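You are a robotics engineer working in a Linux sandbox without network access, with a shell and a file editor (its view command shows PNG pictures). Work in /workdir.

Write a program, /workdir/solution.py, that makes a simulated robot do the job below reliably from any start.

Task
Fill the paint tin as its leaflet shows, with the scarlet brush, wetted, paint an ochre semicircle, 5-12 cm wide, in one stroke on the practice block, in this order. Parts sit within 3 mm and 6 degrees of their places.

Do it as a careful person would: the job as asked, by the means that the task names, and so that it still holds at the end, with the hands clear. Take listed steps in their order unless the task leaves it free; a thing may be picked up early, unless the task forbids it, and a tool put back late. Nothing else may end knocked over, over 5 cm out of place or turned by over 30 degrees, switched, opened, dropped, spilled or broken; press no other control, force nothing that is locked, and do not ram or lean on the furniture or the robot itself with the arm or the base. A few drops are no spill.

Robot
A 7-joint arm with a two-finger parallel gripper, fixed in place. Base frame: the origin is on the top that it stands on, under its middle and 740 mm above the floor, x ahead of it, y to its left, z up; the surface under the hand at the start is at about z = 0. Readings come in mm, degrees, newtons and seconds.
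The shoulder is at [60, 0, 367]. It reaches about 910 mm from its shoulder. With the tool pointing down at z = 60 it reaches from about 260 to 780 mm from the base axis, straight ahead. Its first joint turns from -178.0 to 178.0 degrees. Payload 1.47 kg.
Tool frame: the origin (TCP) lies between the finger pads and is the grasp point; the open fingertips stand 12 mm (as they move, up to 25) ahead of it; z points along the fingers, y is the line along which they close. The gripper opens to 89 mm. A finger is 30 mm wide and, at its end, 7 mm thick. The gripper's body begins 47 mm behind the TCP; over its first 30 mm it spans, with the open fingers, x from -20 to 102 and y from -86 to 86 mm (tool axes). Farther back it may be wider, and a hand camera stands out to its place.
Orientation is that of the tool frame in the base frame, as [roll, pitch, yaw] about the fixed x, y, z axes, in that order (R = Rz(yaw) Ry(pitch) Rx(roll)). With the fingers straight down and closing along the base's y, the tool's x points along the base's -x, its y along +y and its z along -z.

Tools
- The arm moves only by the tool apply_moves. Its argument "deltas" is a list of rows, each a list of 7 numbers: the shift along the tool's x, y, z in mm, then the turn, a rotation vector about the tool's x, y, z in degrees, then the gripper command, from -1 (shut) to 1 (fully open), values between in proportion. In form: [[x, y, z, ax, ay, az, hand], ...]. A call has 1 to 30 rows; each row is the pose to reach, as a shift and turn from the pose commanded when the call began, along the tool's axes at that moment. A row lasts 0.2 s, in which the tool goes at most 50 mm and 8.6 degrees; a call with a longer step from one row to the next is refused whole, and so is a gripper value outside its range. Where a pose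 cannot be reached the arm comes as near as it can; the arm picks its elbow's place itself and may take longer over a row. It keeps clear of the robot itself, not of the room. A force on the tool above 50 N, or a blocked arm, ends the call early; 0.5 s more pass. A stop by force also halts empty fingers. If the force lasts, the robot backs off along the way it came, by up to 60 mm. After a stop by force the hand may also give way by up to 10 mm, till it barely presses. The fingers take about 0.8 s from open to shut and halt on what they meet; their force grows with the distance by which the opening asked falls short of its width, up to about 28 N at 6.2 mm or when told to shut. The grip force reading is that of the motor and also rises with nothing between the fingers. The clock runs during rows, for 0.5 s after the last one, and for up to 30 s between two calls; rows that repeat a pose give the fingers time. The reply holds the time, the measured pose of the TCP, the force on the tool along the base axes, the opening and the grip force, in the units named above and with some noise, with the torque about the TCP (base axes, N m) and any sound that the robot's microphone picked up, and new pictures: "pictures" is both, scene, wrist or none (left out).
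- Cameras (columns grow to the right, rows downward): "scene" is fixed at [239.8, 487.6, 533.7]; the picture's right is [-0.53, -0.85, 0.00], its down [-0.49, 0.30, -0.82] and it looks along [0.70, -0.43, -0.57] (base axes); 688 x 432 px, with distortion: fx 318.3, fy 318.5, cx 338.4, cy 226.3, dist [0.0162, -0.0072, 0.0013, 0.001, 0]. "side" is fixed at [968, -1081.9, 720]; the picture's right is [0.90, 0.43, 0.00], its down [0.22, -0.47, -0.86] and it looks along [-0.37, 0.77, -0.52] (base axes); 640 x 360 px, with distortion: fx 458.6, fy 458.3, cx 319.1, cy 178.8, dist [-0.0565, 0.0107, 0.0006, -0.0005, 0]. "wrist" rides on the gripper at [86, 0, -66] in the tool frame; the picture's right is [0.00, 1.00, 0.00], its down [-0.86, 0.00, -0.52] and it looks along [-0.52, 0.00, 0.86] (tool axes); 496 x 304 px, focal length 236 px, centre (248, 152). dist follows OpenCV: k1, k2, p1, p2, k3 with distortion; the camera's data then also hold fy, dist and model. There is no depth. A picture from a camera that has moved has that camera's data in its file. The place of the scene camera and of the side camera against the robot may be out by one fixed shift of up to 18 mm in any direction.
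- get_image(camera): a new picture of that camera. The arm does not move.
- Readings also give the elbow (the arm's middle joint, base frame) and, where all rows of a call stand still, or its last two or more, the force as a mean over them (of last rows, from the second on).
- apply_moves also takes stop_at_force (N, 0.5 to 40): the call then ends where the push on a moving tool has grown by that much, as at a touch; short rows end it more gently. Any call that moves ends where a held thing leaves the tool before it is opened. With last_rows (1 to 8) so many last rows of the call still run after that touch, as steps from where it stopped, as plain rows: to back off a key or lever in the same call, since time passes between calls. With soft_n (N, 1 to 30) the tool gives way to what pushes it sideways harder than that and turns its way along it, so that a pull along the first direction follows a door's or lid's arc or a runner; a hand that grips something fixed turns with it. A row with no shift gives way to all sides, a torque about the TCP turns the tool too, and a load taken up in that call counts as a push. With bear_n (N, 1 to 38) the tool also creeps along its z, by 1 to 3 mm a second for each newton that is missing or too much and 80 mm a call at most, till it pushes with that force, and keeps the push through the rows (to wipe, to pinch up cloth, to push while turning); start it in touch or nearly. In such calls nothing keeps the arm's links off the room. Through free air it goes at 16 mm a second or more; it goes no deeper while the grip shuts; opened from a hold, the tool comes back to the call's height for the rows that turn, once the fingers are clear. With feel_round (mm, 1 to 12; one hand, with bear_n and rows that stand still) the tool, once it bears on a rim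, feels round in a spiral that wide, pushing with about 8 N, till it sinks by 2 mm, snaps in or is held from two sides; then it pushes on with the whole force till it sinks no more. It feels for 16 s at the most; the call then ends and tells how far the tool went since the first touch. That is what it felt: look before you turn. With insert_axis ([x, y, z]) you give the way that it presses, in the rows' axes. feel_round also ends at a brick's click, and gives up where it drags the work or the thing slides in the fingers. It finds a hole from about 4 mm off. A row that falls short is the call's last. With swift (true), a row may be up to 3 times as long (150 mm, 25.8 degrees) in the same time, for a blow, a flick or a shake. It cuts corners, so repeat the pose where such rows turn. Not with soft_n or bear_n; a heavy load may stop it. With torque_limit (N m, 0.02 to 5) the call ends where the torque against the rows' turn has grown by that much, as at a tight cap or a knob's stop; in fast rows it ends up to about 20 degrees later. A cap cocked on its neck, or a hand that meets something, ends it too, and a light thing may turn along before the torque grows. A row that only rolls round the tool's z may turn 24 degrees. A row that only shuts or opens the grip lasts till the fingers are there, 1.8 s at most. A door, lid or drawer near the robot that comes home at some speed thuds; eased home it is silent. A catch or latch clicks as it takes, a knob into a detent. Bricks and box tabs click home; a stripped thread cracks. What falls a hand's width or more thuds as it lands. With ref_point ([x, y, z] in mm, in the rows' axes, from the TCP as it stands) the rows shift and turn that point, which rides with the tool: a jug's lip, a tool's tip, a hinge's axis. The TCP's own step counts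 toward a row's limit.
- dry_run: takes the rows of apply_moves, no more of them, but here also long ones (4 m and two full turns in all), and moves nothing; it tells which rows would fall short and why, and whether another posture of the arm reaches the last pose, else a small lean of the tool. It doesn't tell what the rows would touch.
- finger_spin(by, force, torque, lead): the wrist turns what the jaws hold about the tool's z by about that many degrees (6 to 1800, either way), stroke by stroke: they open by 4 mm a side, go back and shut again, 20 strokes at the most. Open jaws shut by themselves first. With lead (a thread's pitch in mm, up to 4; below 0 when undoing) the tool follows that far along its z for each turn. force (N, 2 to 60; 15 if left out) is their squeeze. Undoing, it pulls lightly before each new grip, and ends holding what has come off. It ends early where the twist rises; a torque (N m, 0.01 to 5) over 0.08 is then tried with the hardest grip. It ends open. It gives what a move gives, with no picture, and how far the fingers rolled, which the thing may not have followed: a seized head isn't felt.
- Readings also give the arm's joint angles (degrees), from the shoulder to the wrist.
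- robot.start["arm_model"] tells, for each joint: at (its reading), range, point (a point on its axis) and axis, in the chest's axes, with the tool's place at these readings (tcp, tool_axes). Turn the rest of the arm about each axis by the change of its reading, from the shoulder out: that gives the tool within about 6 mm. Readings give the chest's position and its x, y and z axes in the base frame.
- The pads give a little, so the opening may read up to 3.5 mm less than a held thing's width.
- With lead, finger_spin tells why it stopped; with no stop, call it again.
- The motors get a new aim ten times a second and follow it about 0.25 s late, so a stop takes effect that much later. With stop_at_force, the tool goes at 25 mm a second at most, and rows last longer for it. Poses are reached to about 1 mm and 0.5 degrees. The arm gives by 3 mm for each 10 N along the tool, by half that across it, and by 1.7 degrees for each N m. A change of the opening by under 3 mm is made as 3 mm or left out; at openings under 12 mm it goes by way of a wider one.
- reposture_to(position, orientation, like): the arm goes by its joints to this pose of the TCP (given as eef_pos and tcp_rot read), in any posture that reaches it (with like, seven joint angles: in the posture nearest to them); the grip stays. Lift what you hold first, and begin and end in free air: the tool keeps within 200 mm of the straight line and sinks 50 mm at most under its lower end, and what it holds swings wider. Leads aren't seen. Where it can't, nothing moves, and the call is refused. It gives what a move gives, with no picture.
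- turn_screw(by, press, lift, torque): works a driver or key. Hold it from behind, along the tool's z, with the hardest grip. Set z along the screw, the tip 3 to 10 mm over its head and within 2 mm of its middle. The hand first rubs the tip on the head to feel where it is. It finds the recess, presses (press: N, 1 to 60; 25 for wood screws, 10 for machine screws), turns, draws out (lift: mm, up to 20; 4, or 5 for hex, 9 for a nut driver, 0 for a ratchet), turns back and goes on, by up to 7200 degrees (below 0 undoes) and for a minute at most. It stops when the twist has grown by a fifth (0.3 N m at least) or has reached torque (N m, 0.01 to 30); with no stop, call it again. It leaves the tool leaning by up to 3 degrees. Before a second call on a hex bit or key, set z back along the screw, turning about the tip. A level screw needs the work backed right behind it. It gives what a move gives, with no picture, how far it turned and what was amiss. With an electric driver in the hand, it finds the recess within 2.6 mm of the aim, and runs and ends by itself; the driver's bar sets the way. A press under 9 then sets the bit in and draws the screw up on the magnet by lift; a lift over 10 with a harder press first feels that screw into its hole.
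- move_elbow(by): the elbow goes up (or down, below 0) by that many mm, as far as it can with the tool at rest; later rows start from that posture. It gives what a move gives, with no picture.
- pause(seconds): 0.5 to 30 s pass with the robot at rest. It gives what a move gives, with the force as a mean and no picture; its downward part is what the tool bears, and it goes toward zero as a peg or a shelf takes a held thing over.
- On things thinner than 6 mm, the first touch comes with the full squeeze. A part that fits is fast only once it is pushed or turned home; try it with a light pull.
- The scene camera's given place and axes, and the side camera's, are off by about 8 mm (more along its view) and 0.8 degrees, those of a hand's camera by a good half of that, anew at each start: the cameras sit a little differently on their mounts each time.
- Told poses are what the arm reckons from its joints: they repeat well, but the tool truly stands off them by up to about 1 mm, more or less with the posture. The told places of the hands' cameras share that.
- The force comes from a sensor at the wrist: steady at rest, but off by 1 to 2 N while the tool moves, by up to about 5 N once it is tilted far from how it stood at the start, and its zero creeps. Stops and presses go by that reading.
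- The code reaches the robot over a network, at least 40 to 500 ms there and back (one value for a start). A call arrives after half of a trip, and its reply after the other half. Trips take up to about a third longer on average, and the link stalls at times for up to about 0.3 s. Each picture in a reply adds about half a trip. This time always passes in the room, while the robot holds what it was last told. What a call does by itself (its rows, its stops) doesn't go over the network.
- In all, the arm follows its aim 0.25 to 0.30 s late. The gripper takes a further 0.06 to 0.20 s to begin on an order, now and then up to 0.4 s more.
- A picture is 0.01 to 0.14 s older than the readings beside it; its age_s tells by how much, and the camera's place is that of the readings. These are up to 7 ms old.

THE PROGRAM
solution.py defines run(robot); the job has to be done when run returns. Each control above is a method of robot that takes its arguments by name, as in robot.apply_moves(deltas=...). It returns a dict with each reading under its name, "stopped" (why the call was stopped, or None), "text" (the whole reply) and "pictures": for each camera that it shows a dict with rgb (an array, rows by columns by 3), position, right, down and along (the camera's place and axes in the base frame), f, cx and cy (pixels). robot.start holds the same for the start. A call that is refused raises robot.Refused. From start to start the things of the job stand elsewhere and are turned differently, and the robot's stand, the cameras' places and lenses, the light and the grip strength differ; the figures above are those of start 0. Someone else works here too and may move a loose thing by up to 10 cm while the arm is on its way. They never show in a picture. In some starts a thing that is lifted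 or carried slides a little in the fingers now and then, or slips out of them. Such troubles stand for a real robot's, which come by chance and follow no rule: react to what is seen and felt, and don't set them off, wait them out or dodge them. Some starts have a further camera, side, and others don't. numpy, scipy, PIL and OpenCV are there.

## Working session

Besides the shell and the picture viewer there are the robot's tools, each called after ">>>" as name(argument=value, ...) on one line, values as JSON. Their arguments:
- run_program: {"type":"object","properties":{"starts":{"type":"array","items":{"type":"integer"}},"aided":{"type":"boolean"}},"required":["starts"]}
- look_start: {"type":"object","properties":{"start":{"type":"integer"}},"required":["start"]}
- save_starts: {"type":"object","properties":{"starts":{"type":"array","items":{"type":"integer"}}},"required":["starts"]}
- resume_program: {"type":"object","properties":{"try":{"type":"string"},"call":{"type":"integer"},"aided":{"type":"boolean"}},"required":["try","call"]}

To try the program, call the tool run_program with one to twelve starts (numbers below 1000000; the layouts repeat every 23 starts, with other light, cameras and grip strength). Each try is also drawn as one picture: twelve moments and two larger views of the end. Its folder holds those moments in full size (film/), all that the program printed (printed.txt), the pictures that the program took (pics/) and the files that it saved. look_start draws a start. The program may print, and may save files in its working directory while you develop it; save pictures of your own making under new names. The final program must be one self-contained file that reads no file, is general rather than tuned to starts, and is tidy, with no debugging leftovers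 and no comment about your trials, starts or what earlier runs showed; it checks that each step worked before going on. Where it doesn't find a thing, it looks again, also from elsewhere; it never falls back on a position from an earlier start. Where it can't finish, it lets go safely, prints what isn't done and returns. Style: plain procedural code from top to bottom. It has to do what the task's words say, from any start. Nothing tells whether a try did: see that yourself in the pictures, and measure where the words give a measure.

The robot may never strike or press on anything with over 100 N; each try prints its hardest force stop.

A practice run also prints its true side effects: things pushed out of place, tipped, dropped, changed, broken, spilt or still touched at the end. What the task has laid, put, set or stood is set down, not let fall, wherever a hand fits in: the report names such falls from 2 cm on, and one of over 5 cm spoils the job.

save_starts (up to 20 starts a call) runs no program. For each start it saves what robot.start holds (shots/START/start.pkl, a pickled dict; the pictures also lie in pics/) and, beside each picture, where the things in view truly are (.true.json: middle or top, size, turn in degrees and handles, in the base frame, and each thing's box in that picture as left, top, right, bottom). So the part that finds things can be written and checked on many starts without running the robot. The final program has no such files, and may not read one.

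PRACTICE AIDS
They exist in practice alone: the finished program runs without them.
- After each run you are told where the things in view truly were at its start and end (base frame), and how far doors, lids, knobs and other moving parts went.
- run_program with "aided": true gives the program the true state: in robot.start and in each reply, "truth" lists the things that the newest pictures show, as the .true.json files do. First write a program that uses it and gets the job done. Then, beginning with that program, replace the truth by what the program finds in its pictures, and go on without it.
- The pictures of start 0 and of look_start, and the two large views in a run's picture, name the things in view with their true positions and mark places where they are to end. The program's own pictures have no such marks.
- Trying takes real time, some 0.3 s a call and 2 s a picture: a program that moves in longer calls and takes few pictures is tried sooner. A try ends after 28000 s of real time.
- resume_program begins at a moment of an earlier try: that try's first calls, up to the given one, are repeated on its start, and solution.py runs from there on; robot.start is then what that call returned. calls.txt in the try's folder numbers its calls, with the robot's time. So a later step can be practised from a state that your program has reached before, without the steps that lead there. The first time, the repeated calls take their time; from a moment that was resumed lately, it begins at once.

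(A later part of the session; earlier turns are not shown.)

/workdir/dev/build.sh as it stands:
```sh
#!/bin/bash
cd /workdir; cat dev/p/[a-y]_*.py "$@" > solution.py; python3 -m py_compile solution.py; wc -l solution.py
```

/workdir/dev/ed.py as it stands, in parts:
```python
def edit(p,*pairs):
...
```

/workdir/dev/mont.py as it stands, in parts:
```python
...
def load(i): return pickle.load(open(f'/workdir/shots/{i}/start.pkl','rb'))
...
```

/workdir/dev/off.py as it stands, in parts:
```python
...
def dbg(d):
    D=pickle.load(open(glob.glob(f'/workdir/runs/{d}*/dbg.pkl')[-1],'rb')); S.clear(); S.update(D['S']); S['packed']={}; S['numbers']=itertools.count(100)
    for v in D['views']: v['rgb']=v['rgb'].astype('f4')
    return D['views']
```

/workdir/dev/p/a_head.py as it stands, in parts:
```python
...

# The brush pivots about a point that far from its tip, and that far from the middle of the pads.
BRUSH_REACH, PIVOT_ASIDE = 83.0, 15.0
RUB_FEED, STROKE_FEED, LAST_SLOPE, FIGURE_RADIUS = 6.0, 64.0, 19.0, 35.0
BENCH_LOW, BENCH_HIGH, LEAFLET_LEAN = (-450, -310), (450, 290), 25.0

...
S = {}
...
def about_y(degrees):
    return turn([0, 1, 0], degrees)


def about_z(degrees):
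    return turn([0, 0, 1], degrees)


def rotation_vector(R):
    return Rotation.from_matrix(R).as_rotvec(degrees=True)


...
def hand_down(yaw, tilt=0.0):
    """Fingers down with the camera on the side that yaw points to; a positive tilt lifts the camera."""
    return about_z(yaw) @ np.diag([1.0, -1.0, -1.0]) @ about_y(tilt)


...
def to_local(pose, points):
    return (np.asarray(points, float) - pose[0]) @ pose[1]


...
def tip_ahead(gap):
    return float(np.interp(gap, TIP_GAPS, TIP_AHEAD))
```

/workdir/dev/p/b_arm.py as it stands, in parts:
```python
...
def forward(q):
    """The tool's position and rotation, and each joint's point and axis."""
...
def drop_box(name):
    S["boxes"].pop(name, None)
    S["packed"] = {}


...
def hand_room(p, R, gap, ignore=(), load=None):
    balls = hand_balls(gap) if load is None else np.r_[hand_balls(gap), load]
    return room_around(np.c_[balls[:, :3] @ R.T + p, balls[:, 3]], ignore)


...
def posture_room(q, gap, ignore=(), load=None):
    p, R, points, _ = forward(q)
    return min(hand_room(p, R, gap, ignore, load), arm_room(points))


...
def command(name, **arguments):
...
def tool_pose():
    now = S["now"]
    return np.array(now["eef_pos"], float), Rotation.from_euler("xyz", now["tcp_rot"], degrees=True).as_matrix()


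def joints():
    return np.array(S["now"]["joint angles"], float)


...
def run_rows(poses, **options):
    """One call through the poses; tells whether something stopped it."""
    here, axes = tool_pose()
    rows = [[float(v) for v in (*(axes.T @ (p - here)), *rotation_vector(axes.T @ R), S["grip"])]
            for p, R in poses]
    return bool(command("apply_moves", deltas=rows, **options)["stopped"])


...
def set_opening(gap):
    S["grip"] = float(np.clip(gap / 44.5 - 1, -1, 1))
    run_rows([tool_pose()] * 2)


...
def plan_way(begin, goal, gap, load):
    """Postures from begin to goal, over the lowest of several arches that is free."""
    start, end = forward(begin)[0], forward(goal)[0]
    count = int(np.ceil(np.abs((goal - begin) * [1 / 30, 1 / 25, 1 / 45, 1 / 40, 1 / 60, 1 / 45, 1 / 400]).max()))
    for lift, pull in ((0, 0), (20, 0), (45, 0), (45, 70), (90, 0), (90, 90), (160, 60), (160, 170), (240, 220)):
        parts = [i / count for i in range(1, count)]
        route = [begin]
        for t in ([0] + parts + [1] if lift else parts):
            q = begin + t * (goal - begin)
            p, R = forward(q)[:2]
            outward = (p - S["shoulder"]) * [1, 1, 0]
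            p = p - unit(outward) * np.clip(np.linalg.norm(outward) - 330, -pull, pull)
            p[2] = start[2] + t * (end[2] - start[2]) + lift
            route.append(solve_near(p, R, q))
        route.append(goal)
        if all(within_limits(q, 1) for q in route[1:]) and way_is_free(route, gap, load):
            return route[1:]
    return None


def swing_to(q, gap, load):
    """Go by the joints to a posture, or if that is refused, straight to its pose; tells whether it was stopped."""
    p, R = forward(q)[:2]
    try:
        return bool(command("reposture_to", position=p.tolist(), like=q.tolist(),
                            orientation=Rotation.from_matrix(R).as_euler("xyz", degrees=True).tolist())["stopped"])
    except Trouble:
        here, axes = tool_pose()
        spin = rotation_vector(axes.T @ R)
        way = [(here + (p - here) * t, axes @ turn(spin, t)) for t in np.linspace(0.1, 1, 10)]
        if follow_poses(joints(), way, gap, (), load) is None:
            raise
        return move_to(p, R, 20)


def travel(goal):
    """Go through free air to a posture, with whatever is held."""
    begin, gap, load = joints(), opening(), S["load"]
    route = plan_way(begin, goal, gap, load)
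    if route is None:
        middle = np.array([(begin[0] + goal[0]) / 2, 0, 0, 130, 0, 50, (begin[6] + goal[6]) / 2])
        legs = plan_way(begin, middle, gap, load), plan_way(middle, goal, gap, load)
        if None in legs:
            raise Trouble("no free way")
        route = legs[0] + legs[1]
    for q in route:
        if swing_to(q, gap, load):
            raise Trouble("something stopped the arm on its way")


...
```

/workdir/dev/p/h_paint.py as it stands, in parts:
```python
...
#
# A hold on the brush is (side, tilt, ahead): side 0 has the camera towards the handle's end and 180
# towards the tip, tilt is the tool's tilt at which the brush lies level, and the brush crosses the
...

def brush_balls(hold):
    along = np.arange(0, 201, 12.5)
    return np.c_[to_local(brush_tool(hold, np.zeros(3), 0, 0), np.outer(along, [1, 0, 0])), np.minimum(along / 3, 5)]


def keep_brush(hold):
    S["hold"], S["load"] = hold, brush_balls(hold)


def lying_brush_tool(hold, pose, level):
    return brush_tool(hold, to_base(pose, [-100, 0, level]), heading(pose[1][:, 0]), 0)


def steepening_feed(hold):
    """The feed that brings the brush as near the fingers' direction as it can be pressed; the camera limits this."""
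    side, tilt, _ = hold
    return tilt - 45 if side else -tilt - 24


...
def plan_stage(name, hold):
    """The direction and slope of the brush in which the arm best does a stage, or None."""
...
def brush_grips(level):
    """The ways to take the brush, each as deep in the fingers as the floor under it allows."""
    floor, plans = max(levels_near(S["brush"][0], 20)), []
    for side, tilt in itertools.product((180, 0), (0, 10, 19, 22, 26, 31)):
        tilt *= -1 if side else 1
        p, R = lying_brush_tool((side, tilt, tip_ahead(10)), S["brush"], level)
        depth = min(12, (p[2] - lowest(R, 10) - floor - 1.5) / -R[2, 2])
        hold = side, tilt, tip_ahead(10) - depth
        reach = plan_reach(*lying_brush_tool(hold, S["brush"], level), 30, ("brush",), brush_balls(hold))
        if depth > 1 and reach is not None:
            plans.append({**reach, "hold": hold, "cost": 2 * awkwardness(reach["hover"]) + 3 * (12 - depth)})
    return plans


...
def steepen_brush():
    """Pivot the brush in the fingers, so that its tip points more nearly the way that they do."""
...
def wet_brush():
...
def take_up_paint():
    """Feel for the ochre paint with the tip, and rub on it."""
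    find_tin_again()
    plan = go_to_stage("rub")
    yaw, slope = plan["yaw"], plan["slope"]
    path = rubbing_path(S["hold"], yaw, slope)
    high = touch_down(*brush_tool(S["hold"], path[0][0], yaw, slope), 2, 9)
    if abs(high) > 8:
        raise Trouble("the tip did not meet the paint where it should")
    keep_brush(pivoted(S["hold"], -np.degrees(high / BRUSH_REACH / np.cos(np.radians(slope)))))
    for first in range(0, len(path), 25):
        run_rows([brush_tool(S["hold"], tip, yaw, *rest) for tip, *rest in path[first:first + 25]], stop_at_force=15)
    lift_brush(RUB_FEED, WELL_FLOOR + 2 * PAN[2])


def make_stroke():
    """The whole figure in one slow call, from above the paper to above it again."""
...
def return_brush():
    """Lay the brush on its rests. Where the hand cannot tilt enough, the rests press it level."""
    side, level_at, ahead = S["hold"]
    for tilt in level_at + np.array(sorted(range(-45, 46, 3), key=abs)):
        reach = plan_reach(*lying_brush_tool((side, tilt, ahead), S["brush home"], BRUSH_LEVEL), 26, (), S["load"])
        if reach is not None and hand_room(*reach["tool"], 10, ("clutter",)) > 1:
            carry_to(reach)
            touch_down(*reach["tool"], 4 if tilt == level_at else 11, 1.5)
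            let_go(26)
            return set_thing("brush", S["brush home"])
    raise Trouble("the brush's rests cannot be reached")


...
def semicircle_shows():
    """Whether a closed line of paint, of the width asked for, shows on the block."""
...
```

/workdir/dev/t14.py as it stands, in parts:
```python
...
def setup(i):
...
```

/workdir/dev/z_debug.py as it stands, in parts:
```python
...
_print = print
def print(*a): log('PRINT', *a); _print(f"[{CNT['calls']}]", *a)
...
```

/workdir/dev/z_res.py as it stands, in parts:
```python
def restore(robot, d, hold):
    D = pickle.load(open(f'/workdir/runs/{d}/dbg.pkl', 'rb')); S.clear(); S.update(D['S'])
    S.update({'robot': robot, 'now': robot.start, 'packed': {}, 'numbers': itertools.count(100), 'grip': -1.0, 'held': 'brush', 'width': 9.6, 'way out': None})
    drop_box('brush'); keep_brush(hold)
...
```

View /workdir/v/a.png

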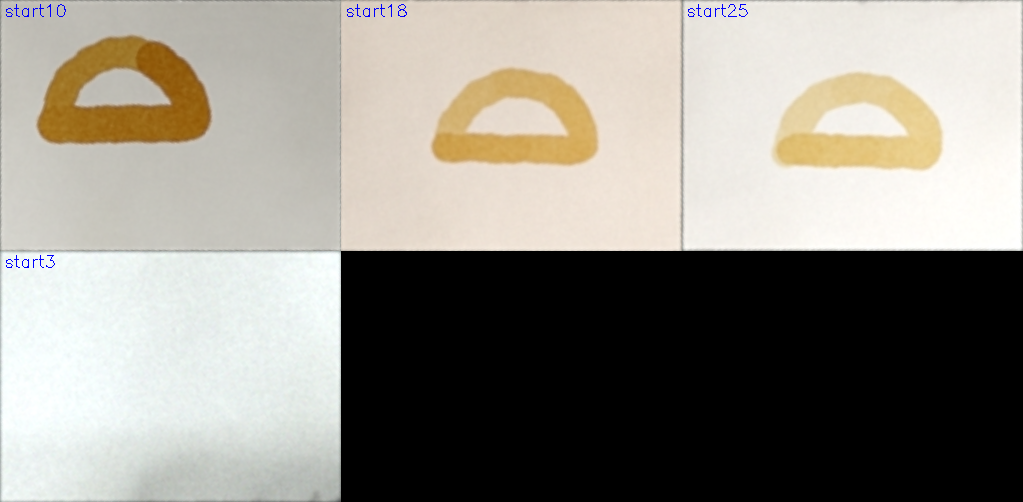

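```bash
cd /workdir && ls runs/032_start3 runs/032_start10/film; sed -n '110,118p' runs/032_start3/calls.txt | cut -c1-330; grep -n "" runs/032_start3/log.txt | tail -14 | cut -c1-170; grep -h "refused" runs/0[23]*/log.txt | cut -c1-120 | sort | uniq -c | sort -rn | head -20
```

```text
runs/032_start10/film:
00_0s.png
01_18s.png
02_45s.png
03_63s.png
04_88s.png
05_114s.png
06_145s.png
07_173s.png
08_223s.png
09_275s.png
10_344s.png
11_390s.png

runs/032_start3:
blk.png
calls.txt
dbg.pkl
film
film.png
log.txt
pics
printed.txt
solution.py
110 229.2 s apply_moves
111 230.6 s apply_moves
112 230.7 s get_image
113 232.5 s reposture_to
114 233.7 s pause
115 234.6 s reposture_to
116 235.7 s apply_moves
117 241.0 s apply_moves
118 242.2 s apply_moves
25:[109 t228]   down err(tool) [0.3 0.5 0.5] rot [-0. -0.  0.] 
26:[111 t231] took 9.7 27.8
27:[111 t231] inhand take_brush mid [-3.9  0.5 13.5] model [-2.   0.  13.2] angle 1.0 model -0.0 tip err [-6.2 29.6  2. ] 9.7
28:[111 t231] brush grip [180.0, 0.0, 13.2] [ 17.   7.   2. 168.  -2.   6. -70.]
29:[112 t232] command TROUBLE reposture_to was refused: it found no way there; nothing moved
30:[112 t232] travel TROUBLE reposture_to was refused: it found no way there; nothing moved
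31:[112 t232] go_to_stage TROUBLE reposture_to was refused: it found no way there; nothing moved
32:[112 t232] steepen_brush TROUBLE reposture_to was refused: it found no way there; nothing moved
33:[112 t232] PRINT Trying again: reposture_to was refused: it found no way there; nothing moved
34:[116 t241]   down err(tool) [-0.1  0.4 -1.1] rot [-0. -0.  0.] stopped
35:[116 t241] touch -0.41 [0.3, 0.0, 0.0] 9.7
36:[118 t243] paint False
37:[120 t247] found brush [276.3  90.9   0.4] -90.1 v33 | scarlet brush d[ 0.2 -2.  27. ] tilt 91 yaw 90.0
38:[120 t247] away True
      1 [76 t1015] run_rows TROUBLE apply_moves was refused: row 8 steps farther than a row can; nothing moved
      1 [76 t1015] command TROUBLE apply_moves was refused: row 8 steps farther than a row can; nothing moved
      1 [76 t1015] X apply_moves was refused: row 8 steps farther than a row can; nothing moved
      1 [319 t704] command TROUBLE reposture_to was refused: it found no way there; nothing moved
      1 [313 t690] command TROUBLE reposture_to was refused: it found no way there; nothing moved
      1 [312 t687] command TROUBLE reposture_to was refused: it found no way there; nothing moved
      1 [207 t395] command TROUBLE reposture_to was refused: it found no way there; nothing moved
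      1 [206 t1323] command TROUBLE reposture_to was refused: it found no way there; nothing moved
      1 [178 t1260] run_rows TROUBLE apply_moves was refused: row 8 steps farther than a row can; nothing moved
      1 [178 t1260] command TROUBLE apply_moves was refused: row 8 steps farther than a row can; nothing moved
      1 [178 t1260] X apply_moves was refused: row 8 steps farther than a row can; nothing moved
      1 [151 t1152] command TROUBLE reposture_to was refused: it found no way there; nothing moved
      1 [112 t232] travel TROUBLE reposture_to was refused: it found no way there; nothing moved
      1 [112 t232] steepen_brush TROUBLE reposture_to was refused: it found no way there; nothing moved
      1 [112 t232] go_to_stage TROUBLE reposture_to was refused: it found no way there; nothing moved
      1 [112 t232] command TROUBLE reposture_to was refused: it found no way there; nothing moved
      1 [112 t232] PRINT Trying again: reposture_to was refused: it found no way there; nothing moved
```

View /workdir/runs/032_start10/film.png

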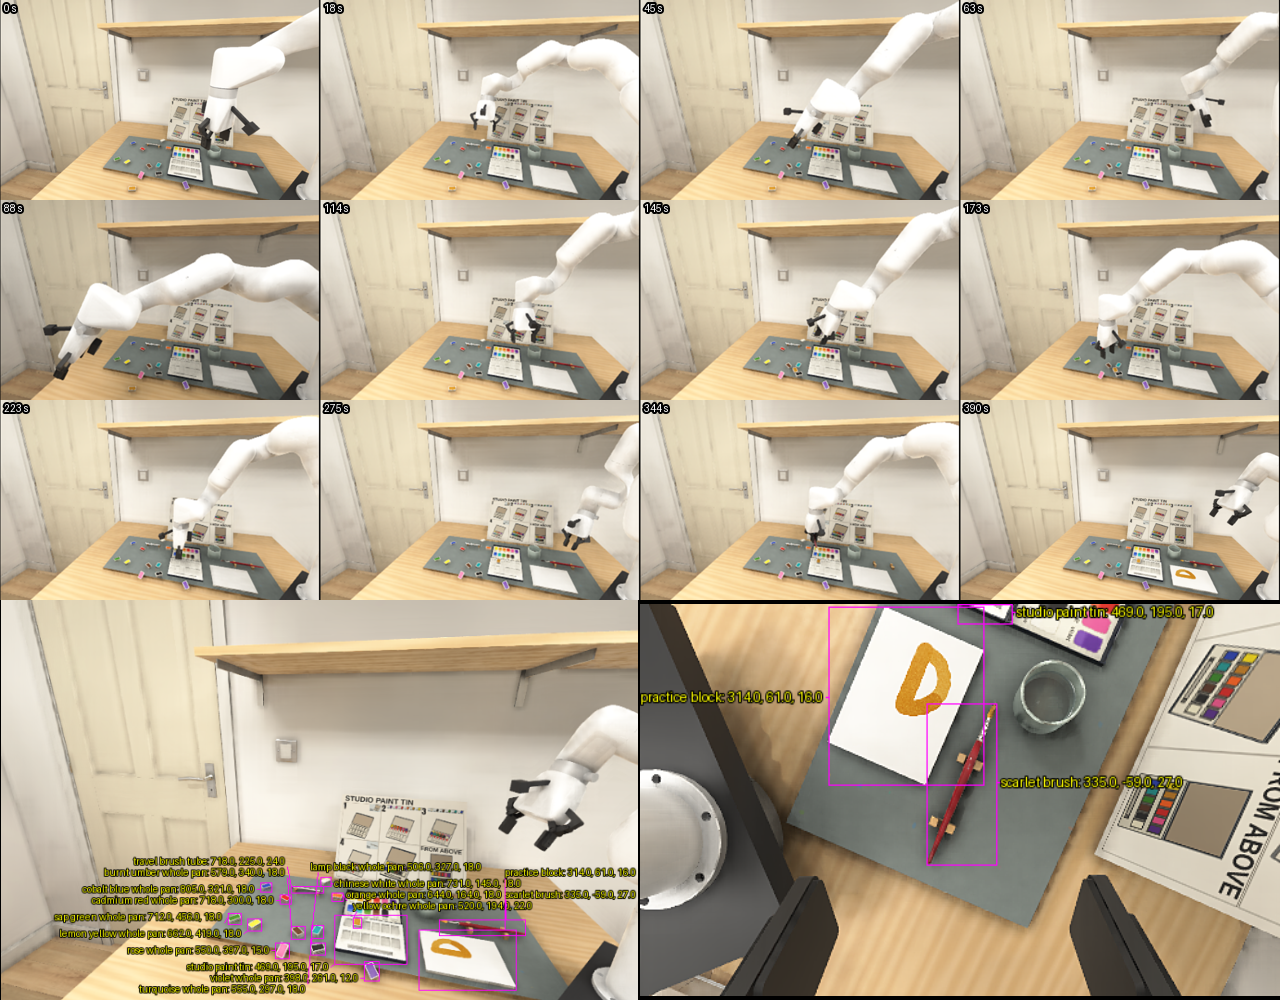

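```bash
cd /workdir && cat > dev/t30.py <<'EOF'
__name__='x'; exec(open('dev/t14.py').read())
import pickle
setup(3)
D=pickle.load(open('runs/032_start3/dbg.pkl','rb'))['S']
for k in ('boxes','tin','mat','cup','block','brush','brush home','free place','mat half'):
    if k in D: S[k]=D[k]
S['packed']={}; drop_box('brush')
S['robot'].q=np.array([17,7,2,168,-2,6,-70.]); set_opening(10); S['width']=0; keep_brush((180,0,13.2))
print(tool_pose()[0], to_local(S['tin'],S['free place']))
p=plan_stage('steepen',S['hold']); print(p['yaw'],p['slope'],p['hover'].round())
r=plan_way(joints(),p['hover'],10,S['load'])
for q in r or []:
    P,R,pts,_=forward(q); print(q.round(),P.round(),R[:,2].round(2),R[:,0].round(2),round(posture_room(q,10,(),S['load'])), round(hand_room(P,R,10,[k for k in S['boxes'] if k!='column'])))
EOF
python3 dev/t30.py; grep -l "found no way" runs/*/log.txt; sed -n '110,116p' runs/032_start3/calls.txt; head -3 runs/032_start3/calls.txt
```

```text
[311.06  89.69  69.02] [278.99 174.69  12.42]
80 -21 [ 10.   9.  -3. 151. -39.  32. 142.]
[ 16.   1.   4. 169.   0.  12. -71.] [311.  90.  89.] [-0.02 -0.01 -1.  ] [-0.02  1.   -0.  ] 23 109
[ 10.   5.  -2. 151. -36.  35. 139.] [388.  -8. 120.] [-0.06 -0.35 -0.93] [-0.16 -0.92  0.36] 30 188
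[ 10.   9.  -3. 151. -39.  32. 142.] [388.  -8. 100.] [-0.06 -0.35 -0.93] [-0.16 -0.92  0.36] 10 188
runs/016_start9/log.txt
runs/018_start9/log.txt
runs/020_start14/log.txt
runs/023_start14/log.txt
runs/026_start14/log.txt
runs/028_start22/log.txt
runs/032_start3/log.txt
110 229.2 s apply_moves
111 230.6 s apply_moves
112 230.7 s get_image
113 232.5 s reposture_to
114 233.7 s pause
115 234.6 s reposture_to
116 235.7 s apply_moves
1 4.3 s reposture_to
2 6.5 s reposture_to
3 7.3 s apply_moves
```

```bash
cd /workdir && cat dev/z_res.py && python3 - <<'EOF'
exec(open('/workdir/dev/ed.py').read())
edit('b_arm.py',
(("def swing_to(","def travel("),
'''def swing_to(q):
    """Go by the joints to a posture, or if that is refused, in rows along the same way; tells whether it was stopped."""
    p, R = forward(q)[:2]
    try:
        return bool(command("reposture_to", position=p.tolist(), like=q.tolist(),
                            orientation=Rotation.from_matrix(R).as_euler("xyz", degrees=True).tolist())["stopped"])
    except Trouble:
        begin = joints()
        way = [forward(begin + t * (q - begin))[:2] for t in np.linspace(0, 1, int(np.abs(q - begin).sum() / 6) + 3)]
        for first in range(0, len(way), 20):
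            poses = way[first:first + 20]
            if run_rows(poses + poses[-1:]) or np.linalg.norm(tool_pose()[0] - poses[-1][0]) > 5:
                return True
        return False


'''),
("if swing_to(q, gap, load):","if swing_to(q):"))
EOF
grep -n "def swing_to" -A 32 dev/p/b_arm.py; cat dev/ed.py
```

```text
def restore(robot, d, hold):
    D = pickle.load(open(f'/workdir/runs/{d}/dbg.pkl', 'rb')); S.clear(); S.update(D['S'])
    S.update({'robot': robot, 'now': robot.start, 'packed': {}, 'numbers': itertools.count(100), 'grip': -1.0, 'held': 'brush', 'width': 9.6, 'way out': None})
    drop_box('brush'); keep_brush(hold)
def show_block():
    v = look_at(S['block'][0] + UP * 20, 200)
    g = level_grid(S['block'], -BLOCK, BLOCK, PAPER_TOP, 0.33)
    cv2.imwrite('blk.png', seen_at(v, g)[0][:, :, ::-1].astype('u1'))
251:def swing_to(q):
252-    """Go by the joints to a posture, or if that is refused, in rows along the same way; tells whether it was stopped."""
253-    p, R = forward(q)[:2]
254-    try:
255-        return bool(command("reposture_to", position=p.tolist(), like=q.tolist(),
256-                            orientation=Rotation.from_matrix(R).as_euler("xyz", degrees=True).tolist())["stopped"])
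257-    except Trouble:
258-        begin = joints()
259-        way = [forward(begin + t * (q - begin))[:2] for t in np.linspace(0, 1, int(np.abs(q - begin).sum() / 6) + 3)]
260-        for first in range(0, len(way), 20):
261-            poses = way[first:first + 20]
262-            if run_rows(poses + poses[-1:]) or np.linalg.norm(tool_pose()[0] - poses[-1][0]) > 5:
263-                return True
264-        return False
265-
266-
267-def travel(goal):
268-    """Go through free air to a posture, with whatever is held."""
269-    begin, gap, load = joints(), opening(), S["load"]
270-    route = plan_way(begin, goal, gap, load)
271-    if route is None:
272-        middle = np.array([(begin[0] + goal[0]) / 2, 0, 0, 130, 0, 50, (begin[6] + goal[6]) / 2])
273-        legs = plan_way(begin, middle, gap, load), plan_way(middle, goal, gap, load)
274-        if None in legs:
275-            raise Trouble("no free way")
276-        route = legs[0] + legs[1]
277-    for q in route:
278-        if swing_to(q):
279-            raise Trouble("something stopped the arm on its way")
280-
281-
282-def effort(q):
283-    return awkwardness(q) + 0.12 * np.abs((q - joints()) * [1, 1, 1, 1, 1, 1, 0.6]).max()
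def edit(p,*pairs):
    p='/workdir/dev/'+(p if p.startswith('z_') else 'p/'+p); s=open(p).read()
    for a,b in pairs:
        if isinstance(a,tuple):
            i=s.index(a[0]); j=s.index(a[1],i+1); s=s[:i]+b+s[j:]
        else:
            assert a in s,(p,a); s=s.replace(a,b)
    open(p,'w').write(s)
```

```bash
cd /workdir && python3 - <<'EOF'
exec(open('/workdir/dev/ed.py').read())
edit('b_arm.py',
("""        way = [forward(begin + t * (q - begin))[:2] for t in np.linspace(0, 1, int(np.abs(q - begin).sum() / 6) + 3)]
        for first in range(0, len(way), 20):""","""        count = int(np.abs(q - begin) @ [3, 3, 2, 2, 1, 1, 1] / 7) + 3
        way = [forward(begin + t * (q - begin))[:2] for t in np.linspace(0, 1, count)]
        for first in range(0, count, 20):"""))
edit('a_head.py',("""# The brush pivots about a point that far from its tip, and that far from the middle of the pads.
BRUSH_REACH, PIVOT_ASIDE = 83.0, 15.0
RUB_FEED, STROKE_FEED, LAST_SLOPE, FIGURE_RADIUS = 6.0, 64.0, 19.0, 35.0
""","""# The brush is held that far from its tip, and fed through the fingers by these angles.
BRUSH_GRIP, RUB_FEED, STROKE_FEED = 98.0, 6.0, 64.0
LAST_SLOPE, FIGURE_RADIUS = 19.0, 35.0
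"""))
edit('h_paint.py',
(("# A hold on the brush is","def brush_balls"),
'''# A hold on the brush is (side, tilt, aside, ahead): side 0 has the camera towards the handle's end and
# 180 towards the tip, and tilt is the tool's tilt at which the brush lies level. Under a push of a few
# newtons the brush pivots between the pads, about a point that lies aside of the TCP towards its tip,
# and ahead. So the tip is kept on a surface by rolling the hand steadily about that point, by the "feed".

def brush_tool(hold, tip, yaw, slope, feed=0.0):
    """The tool's pose with the brush's tip at a point and its handle rising at a slope towards yaw."""
    side, tilt, aside, ahead = hold
    sign = -1 if side else 1
    R = hand_down(yaw + side, tilt + (slope + feed) * sign)
    return tip + about_z(yaw) @ about_y(-slope) @ [BRUSH_GRIP - aside, 0, 0] + R @ [aside * sign, 0, -ahead], R


def pivoted(hold, feed):
    side, tilt, *pivot = hold
    return side, tilt + feed * (-1 if side else 1), *pivot


'''),
("    side, tilt, _ = hold\n    return tilt - 45","    side, tilt = hold[:2]\n    return tilt - 45"),
("""        tilt *= -1 if side else 1
        p, R = lying_brush_tool((side, tilt, tip_ahead(10)), S["brush"], level)
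""","""        grip = side, -tilt if side else tilt, 15 - tilt / 6
        p, R = lying_brush_tool((*grip, tip_ahead(10)), S["brush"], level)
"""),
("hold = side, tilt, tip_ahead(10) - depth","hold = *grip, tip_ahead(10) - depth"),
("high / BRUSH_REACH / np.cos","high / (BRUSH_GRIP - S[\"hold\"][2]) / np.cos"),
("""    side, level_at, ahead = S["hold"]""","""    side, level_at, *pivot = S["hold"]"""),
("lying_brush_tool((side, tilt, ahead), S[\"brush home\"]","lying_brush_tool((side, tilt, *pivot), S[\"brush home\"]"),
)
EOF
grep -n "BRUSH_REACH\|PIVOT_ASIDE" dev/p/*.py; cat > dev/z_e.py <<'EOF'

def _run(robot):
    restore(robot, '032_start3', (180, 0, 15, 13.2)); learn = S['arm']
    a = joints(); q = np.array([10, 5, -2, 151, -36, 35, 139.]); _print('now', a)
    def rp(q):
        p, R = forward(q)[:2]
        try:
            command("reposture_to", position=p.tolist(), like=q.tolist(), orientation=Rotation.from_matrix(R).as_euler("xyz", degrees=True).tolist()); _print('ok', q.round(), joints().round()); return True
        except Trouble as e: _print('refused', q.round()); return False
    if rp(q): rp(a)
    for t in (0.8, 0.6, 0.4, 0.2):
        if rp(a + t * (q - a)):
            rp(q); break
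    rp(a)
    _print('swing', swing_to(q), joints().round(), tool_pose()[0] - forward(q)[0], rotation_vector(tool_pose()[1].T @ forward(q)[1]))
EOF
dev/build.sh dev/z_debug.py dev/z_res.py dev/z_e.py; python3 dev/t17.py 0 18 3
```

```text
2135 solution.py
0 23 hold [180.0, -19.0, 12.0, 13.0] j4 65 | steep [ 100. -145.] | dip y-95 s50 c2 | rub y-15 s40 c1 | stroke y-115 s27 c48 | chat 0.36 room 18 step 6.9 24 | ret 21 of -24.0
18 12 hold [180.0, -22.0, 11.0, 13.0] j4 46 | steep [ 100. -145.] | dip y-80 s50 c2 | rub y-20 s40 c1 | stroke y-100 s27 c59 | chat 0.41 room 18 step 6.9 24 | ret 21 of -24.0
3 22 hold [180.0, 0.0, 15.0, 13.0] j4 167 | steep [280. 175.] | dip y90 s50 c4 | rub y110 s40 c1 | stroke y30 s35 c78 | chat 0.41 room 18 step 5.9 24 | ret 21 of -24.0
```

>>> resume_program(try="032_start3", call=113)

```text
start 3: the program ran to its end; ended at 239 s after 5 calls; force stops 0; side effects: none; picture: runs/033_start3/film.png
truly, at the start (base frame, mm): studio paint tin middle [230.0, 360.0, 17.0], turned -90.0 degrees; lemon yellow whole pan middle [247.0, 553.0, 18.0], turned 79.0 degrees; yellow ochre whole pan middle [129.0, 636.0, 11.0], turned 50.0 degrees; orange whole pan middle [454.0, 579.0, 18.0], turned 126.0 degrees; cadmium red whole pan middle [281.0, 724.0, 18.0], turned -98.0 degrees; rose whole pan middle [63.0, 560.0, 6.0], turned 177.0 degrees; violet whole pan middle [200.0, 514.0, 18.0], turned 165.0 degrees; cobalt blue whole pan middle [331.0, 706.0, 18.0], turned 2.0 degrees; turquoise whole pan middle [222.0, 743.0, 18.0], turned -116.0 degrees; sap green whole pan middle [150.0, 493.0, 18.0], turned -147.0 degrees; burnt umber whole pan middle [200.0, 678.0, 18.0], turned 47.0 degrees; lamp black whole pan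 middle [127.0, 692.0, 6.0], turned 170.0 degrees; chinese white whole pan middle [469.0, 382.0, 16.0], turned -119.0 degrees; travel brush tube middle [380.0, 560.0, 24.0], turned -90.0 degrees; scarlet brush middle [320.0, 85.0, 27.0], turned 90.0 degrees; practice block middle [220.0, 155.0, 16.0], turned -90.0 degrees
truly, at the end (base frame, mm): studio paint tin middle [230.0, 360.0, 17.0], turned -90.0 degrees; lemon yellow whole pan middle [247.0, 553.0, 18.0], turned 79.0 degrees; yellow ochre whole pan middle [265.0, 396.0, 22.0], turned -90.0 degrees; orange whole pan middle [454.0, 579.0, 18.0], turned 126.0 degrees; cadmium red whole pan middle [281.0, 724.0, 18.0], turned -98.0 degrees; rose whole pan middle [63.0, 560.0, 6.0], turned 177.0 degrees; violet whole pan middle [200.0, 514.0, 18.0], turned 165.0 degrees; cobalt blue whole pan middle [331.0, 706.0, 18.0], turned 2.0 degrees; turquoise whole pan middle [222.0, 743.0, 18.0], turned -116.0 degrees; sap green whole pan middle [150.0, 493.0, 18.0], turned -147.0 degrees; burnt umber whole pan middle [200.0, 678.0, 18.0], turned 47.0 degrees; lamp black whole pan middle [127.0, 692.0, 6.0], turned 170.0 degrees; chinese white whole pan middle [469.0, 382.0, 16.0], turned -119.0 degrees; travel brush tube middle [380.0, 560.0, 24.0], turned -90.0 degrees; scarlet brush middle [393.0, -2.0, 109.0], turned -97.0 degrees; practice block middle [220.0, 155.0, 16.0], turned -90.0 degrees
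now [ 16.1   0.5   2.7 168.5   0.   11.  -71.1]
refused [ 10.   5.  -2. 151. -36.  35. 139.]
ok [ 11.   4.  -1. 154. -29.  30.  97.] [ 16.   4.  -5. 154. -28.  30.  96.]
ok [ 10.   5.  -2. 151. -36.  35. 139.] [ 17.   5.  -9. 151. -35.  34. 139.]
refused [ 16.   0.   3. 168.   0.  11. -71.]
swing False [ 17.   5.  -9. 151. -35.  34. 139.] [-0.1  0.  -0.4] [-0.2  0.1 -0.1]
real 9 cpu 0 calls 3 looks 0
```

```bash
cd /workdir && python3 - <<'EOF'
exec(open('/workdir/dev/ed.py').read())
edit('b_arm.py',("1 / 45, 1 / 400]","1 / 45, 1 / 165]"))
EOF
cat > dev/z_e.py <<'EOF'

def _run(robot):
    restore(robot, '032_start3', (180, 0, 15, 13.2)); learn = S['arm']
    a = joints(); q = np.array([10, 5, -2, 151, -36, 35, 139.]); _print('now', a)
    for g in (q, a):
        _print('swing', swing_to(g), joints().round(), tool_pose()[0] - forward(g)[0], rotation_vector(tool_pose()[1].T @ forward(g)[1]))
    S['way out'] = None
    steepen_brush(); wet_brush(); take_up_paint(); make_stroke(); return_brush(); semicircle_shows()
EOF
dev/build.sh dev/z_debug.py dev/z_res.py dev/z_e.py
```

```text
2128 solution.py
```

>>> resume_program(try="032_start3", call=113, aided=true)

```text
start 3: the program ran to its end; ended at 367 s after 54 calls; force stops 0; side effects: none; picture: runs/034_start3/film.png
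truly, at the start (base frame, mm): studio paint tin middle [230.0, 360.0, 17.0], turned -90.0 degrees; lemon yellow whole pan middle [247.0, 553.0, 18.0], turned 79.0 degrees; yellow ochre whole pan middle [129.0, 636.0, 11.0], turned 50.0 degrees; orange whole pan middle [454.0, 579.0, 18.0], turned 126.0 degrees; cadmium red whole pan middle [281.0, 724.0, 18.0], turned -98.0 degrees; rose whole pan middle [63.0, 560.0, 6.0], turned 177.0 degrees; violet whole pan middle [200.0, 514.0, 18.0], turned 165.0 degrees; cobalt blue whole pan middle [331.0, 706.0, 18.0], turned 2.0 degrees; turquoise whole pan middle [222.0, 743.0, 18.0], turned -116.0 degrees; sap green whole pan middle [150.0, 493.0, 18.0], turned -147.0 degrees; burnt umber whole pan middle [200.0, 678.0, 18.0], turned 47.0 degrees; lamp black whole pan middle [127.0, 692.0, 6.0], turned 170.0 degrees; chinese white whole pan middle [469.0, 382.0, 16.0], turned -119.0 degrees; travel brush tube middle [380.0, 560.0, 24.0], turned -90.0 degrees; scarlet brush middle [320.0, 85.0, 27.0], turned 90.0 degrees; practice block middle [220.0, 155.0, 16.0], turned -90.0 degrees
truly, at the end (base frame, mm): studio paint tin middle [230.0, 360.0, 17.0], turned -90.0 degrees; lemon yellow whole pan middle [247.0, 553.0, 18.0], turned 79.0 degrees; yellow ochre whole pan middle [266.0, 396.0, 22.0], turned -90.0 degrees; orange whole pan middle [454.0, 579.0, 18.0], turned 126.0 degrees; cadmium red whole pan middle [281.0, 724.0, 18.0], turned -98.0 degrees; rose whole pan middle [63.0, 560.0, 6.0], turned 177.0 degrees; violet whole pan middle [200.0, 514.0, 18.0], turned 165.0 degrees; cobalt blue whole pan middle [331.0, 706.0, 18.0], turned 2.0 degrees; turquoise whole pan middle [222.0, 743.0, 18.0], turned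 -116.0 degrees; sap green whole pan middle [150.0, 493.0, 18.0], turned -147.0 degrees; burnt umber whole pan middle [200.0, 678.0, 18.0], turned 47.0 degrees; lamp black whole pan middle [127.0, 692.0, 6.0], turned 170.0 degrees; chinese white whole pan middle [469.0, 382.0, 16.0], turned -120.0 degrees; travel brush tube middle [380.0, 560.0, 24.0], turned -90.0 degrees; scarlet brush middle [320.0, 84.0, 27.0], turned 90.0 degrees; practice block middle [220.0, 155.0, 16.0], turned -90.0 degrees
now [ 16.1   0.5   2.7 168.5   0.   11.  -71.1]
swing False [ 20.   5. -12. 151. -35.  35. 138.] [-0.3 -0.3  0.5] [-0. -0.  0.]
swing False [ 14.   0.   5. 169.  -1.  11. -71.] [-0.7  0.5 -0.2] [0.2 0.  0.3]
real 181 cpu 6 calls 48 looks 3
```

```bash
cd /workdir && cat runs/034_start3/log.txt | cut -c1-170 | grep -v "down err"; python3 -c "
import cv2
im=cv2.imread('runs/034_start3/blk.png')[::-1]; cv2.imwrite('v/a.png',cv2.resize(im,None,fx=1.6,fy=1.6))"
```

```text
[0 t232] command TROUBLE reposture_to was refused: it found no way there; nothing moved
[3 t245] command TROUBLE reposture_to was refused: it found no way there; nothing moved
[8 t265] stage steepen 80 -21 73 [ 10.   9.  -3. 151. -39.  32. 142.] [180.0, 0.0, 15.0, 13.2]
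[10 t271] rows False [0.5, -0.3, 0.7] [ 0.1 -0.6  0.1]
[11 t273] inhand steepen_brush mid [1.9 0.1 0.1] model [3.  0.  1.2] angle 46.7 model 45.0 tip err [-3.2 -0.3  1. ] 9.7
[15 t279] stage dip 180 50 3 [ 38.  -5.   0. 154.   5.  35.  34.] [180.0, 45.0, 15.0, 13.2]
[23 t294] stage rub 240 40 0 [ 63.   7.  -0. 153.  -1.  17.   4.] [180.0, 45.0, 15.0, 13.2]
[25 t299] touch 0.55 [0.1, -0.2, 0.3] 9.7
[26 t304] rows False [0.3, 0.0, 0.1] [-0.5 -0.1  0.4]
[27 t310] rows False [0.5, 0.1, 0.0] [ 1.3  0.  -0.3]
[28 t315] rows False [0.7, 0.3, 0.9] [-1.1 -0.3  0. ]
[29 t316] inhand take_up_paint mid [0.4 0.2 1.4] model [1.9 0.  2.4] angle 39.2 model 39.5 tip err [-1.2 -0.2 -1.4] 9.7
[31 t321] found block [205.   -8.8  -0.4] -90.1 v1 | practice block d[ 0.1 -0.6 16. ] tilt 0 yaw -90.0
[32 t324] command TROUBLE reposture_to was refused: it found no way there; nothing moved
[36 t338] stage stroke 300 35 79 [  34.   -4.    0.  171.   41.   16. -125.] [180.0, 39.5, 15.0, 13.2]
[37 t347] rows False [0.5, 0.2, -0.4] [-1.   0.8 -0.1]
[38 t349] inhand make_stroke mid [-2.6 -0.1 15.7] model [-0.6  0.  20. ] angle -21.7 model -23.5 tip err [-0.9 -5.2 -1.3] 9.7
[42 t358] touch -1.52 [0.5, 0.2, 0.1] 9.7
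[48 t367] found block [205.   -8.8  -0.4] -90.1 v2 | practice block d[ 0.1 -0.6 16. ] tilt 0 yaw -90.0
[48 t367] painted True v2
```

View /workdir/v/a.png

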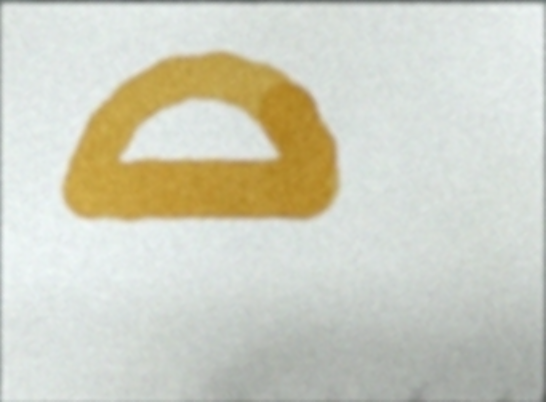

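```bash
cd /workdir && dev/build.sh dev/z_debug.py
```

```text
2111 solution.py
```

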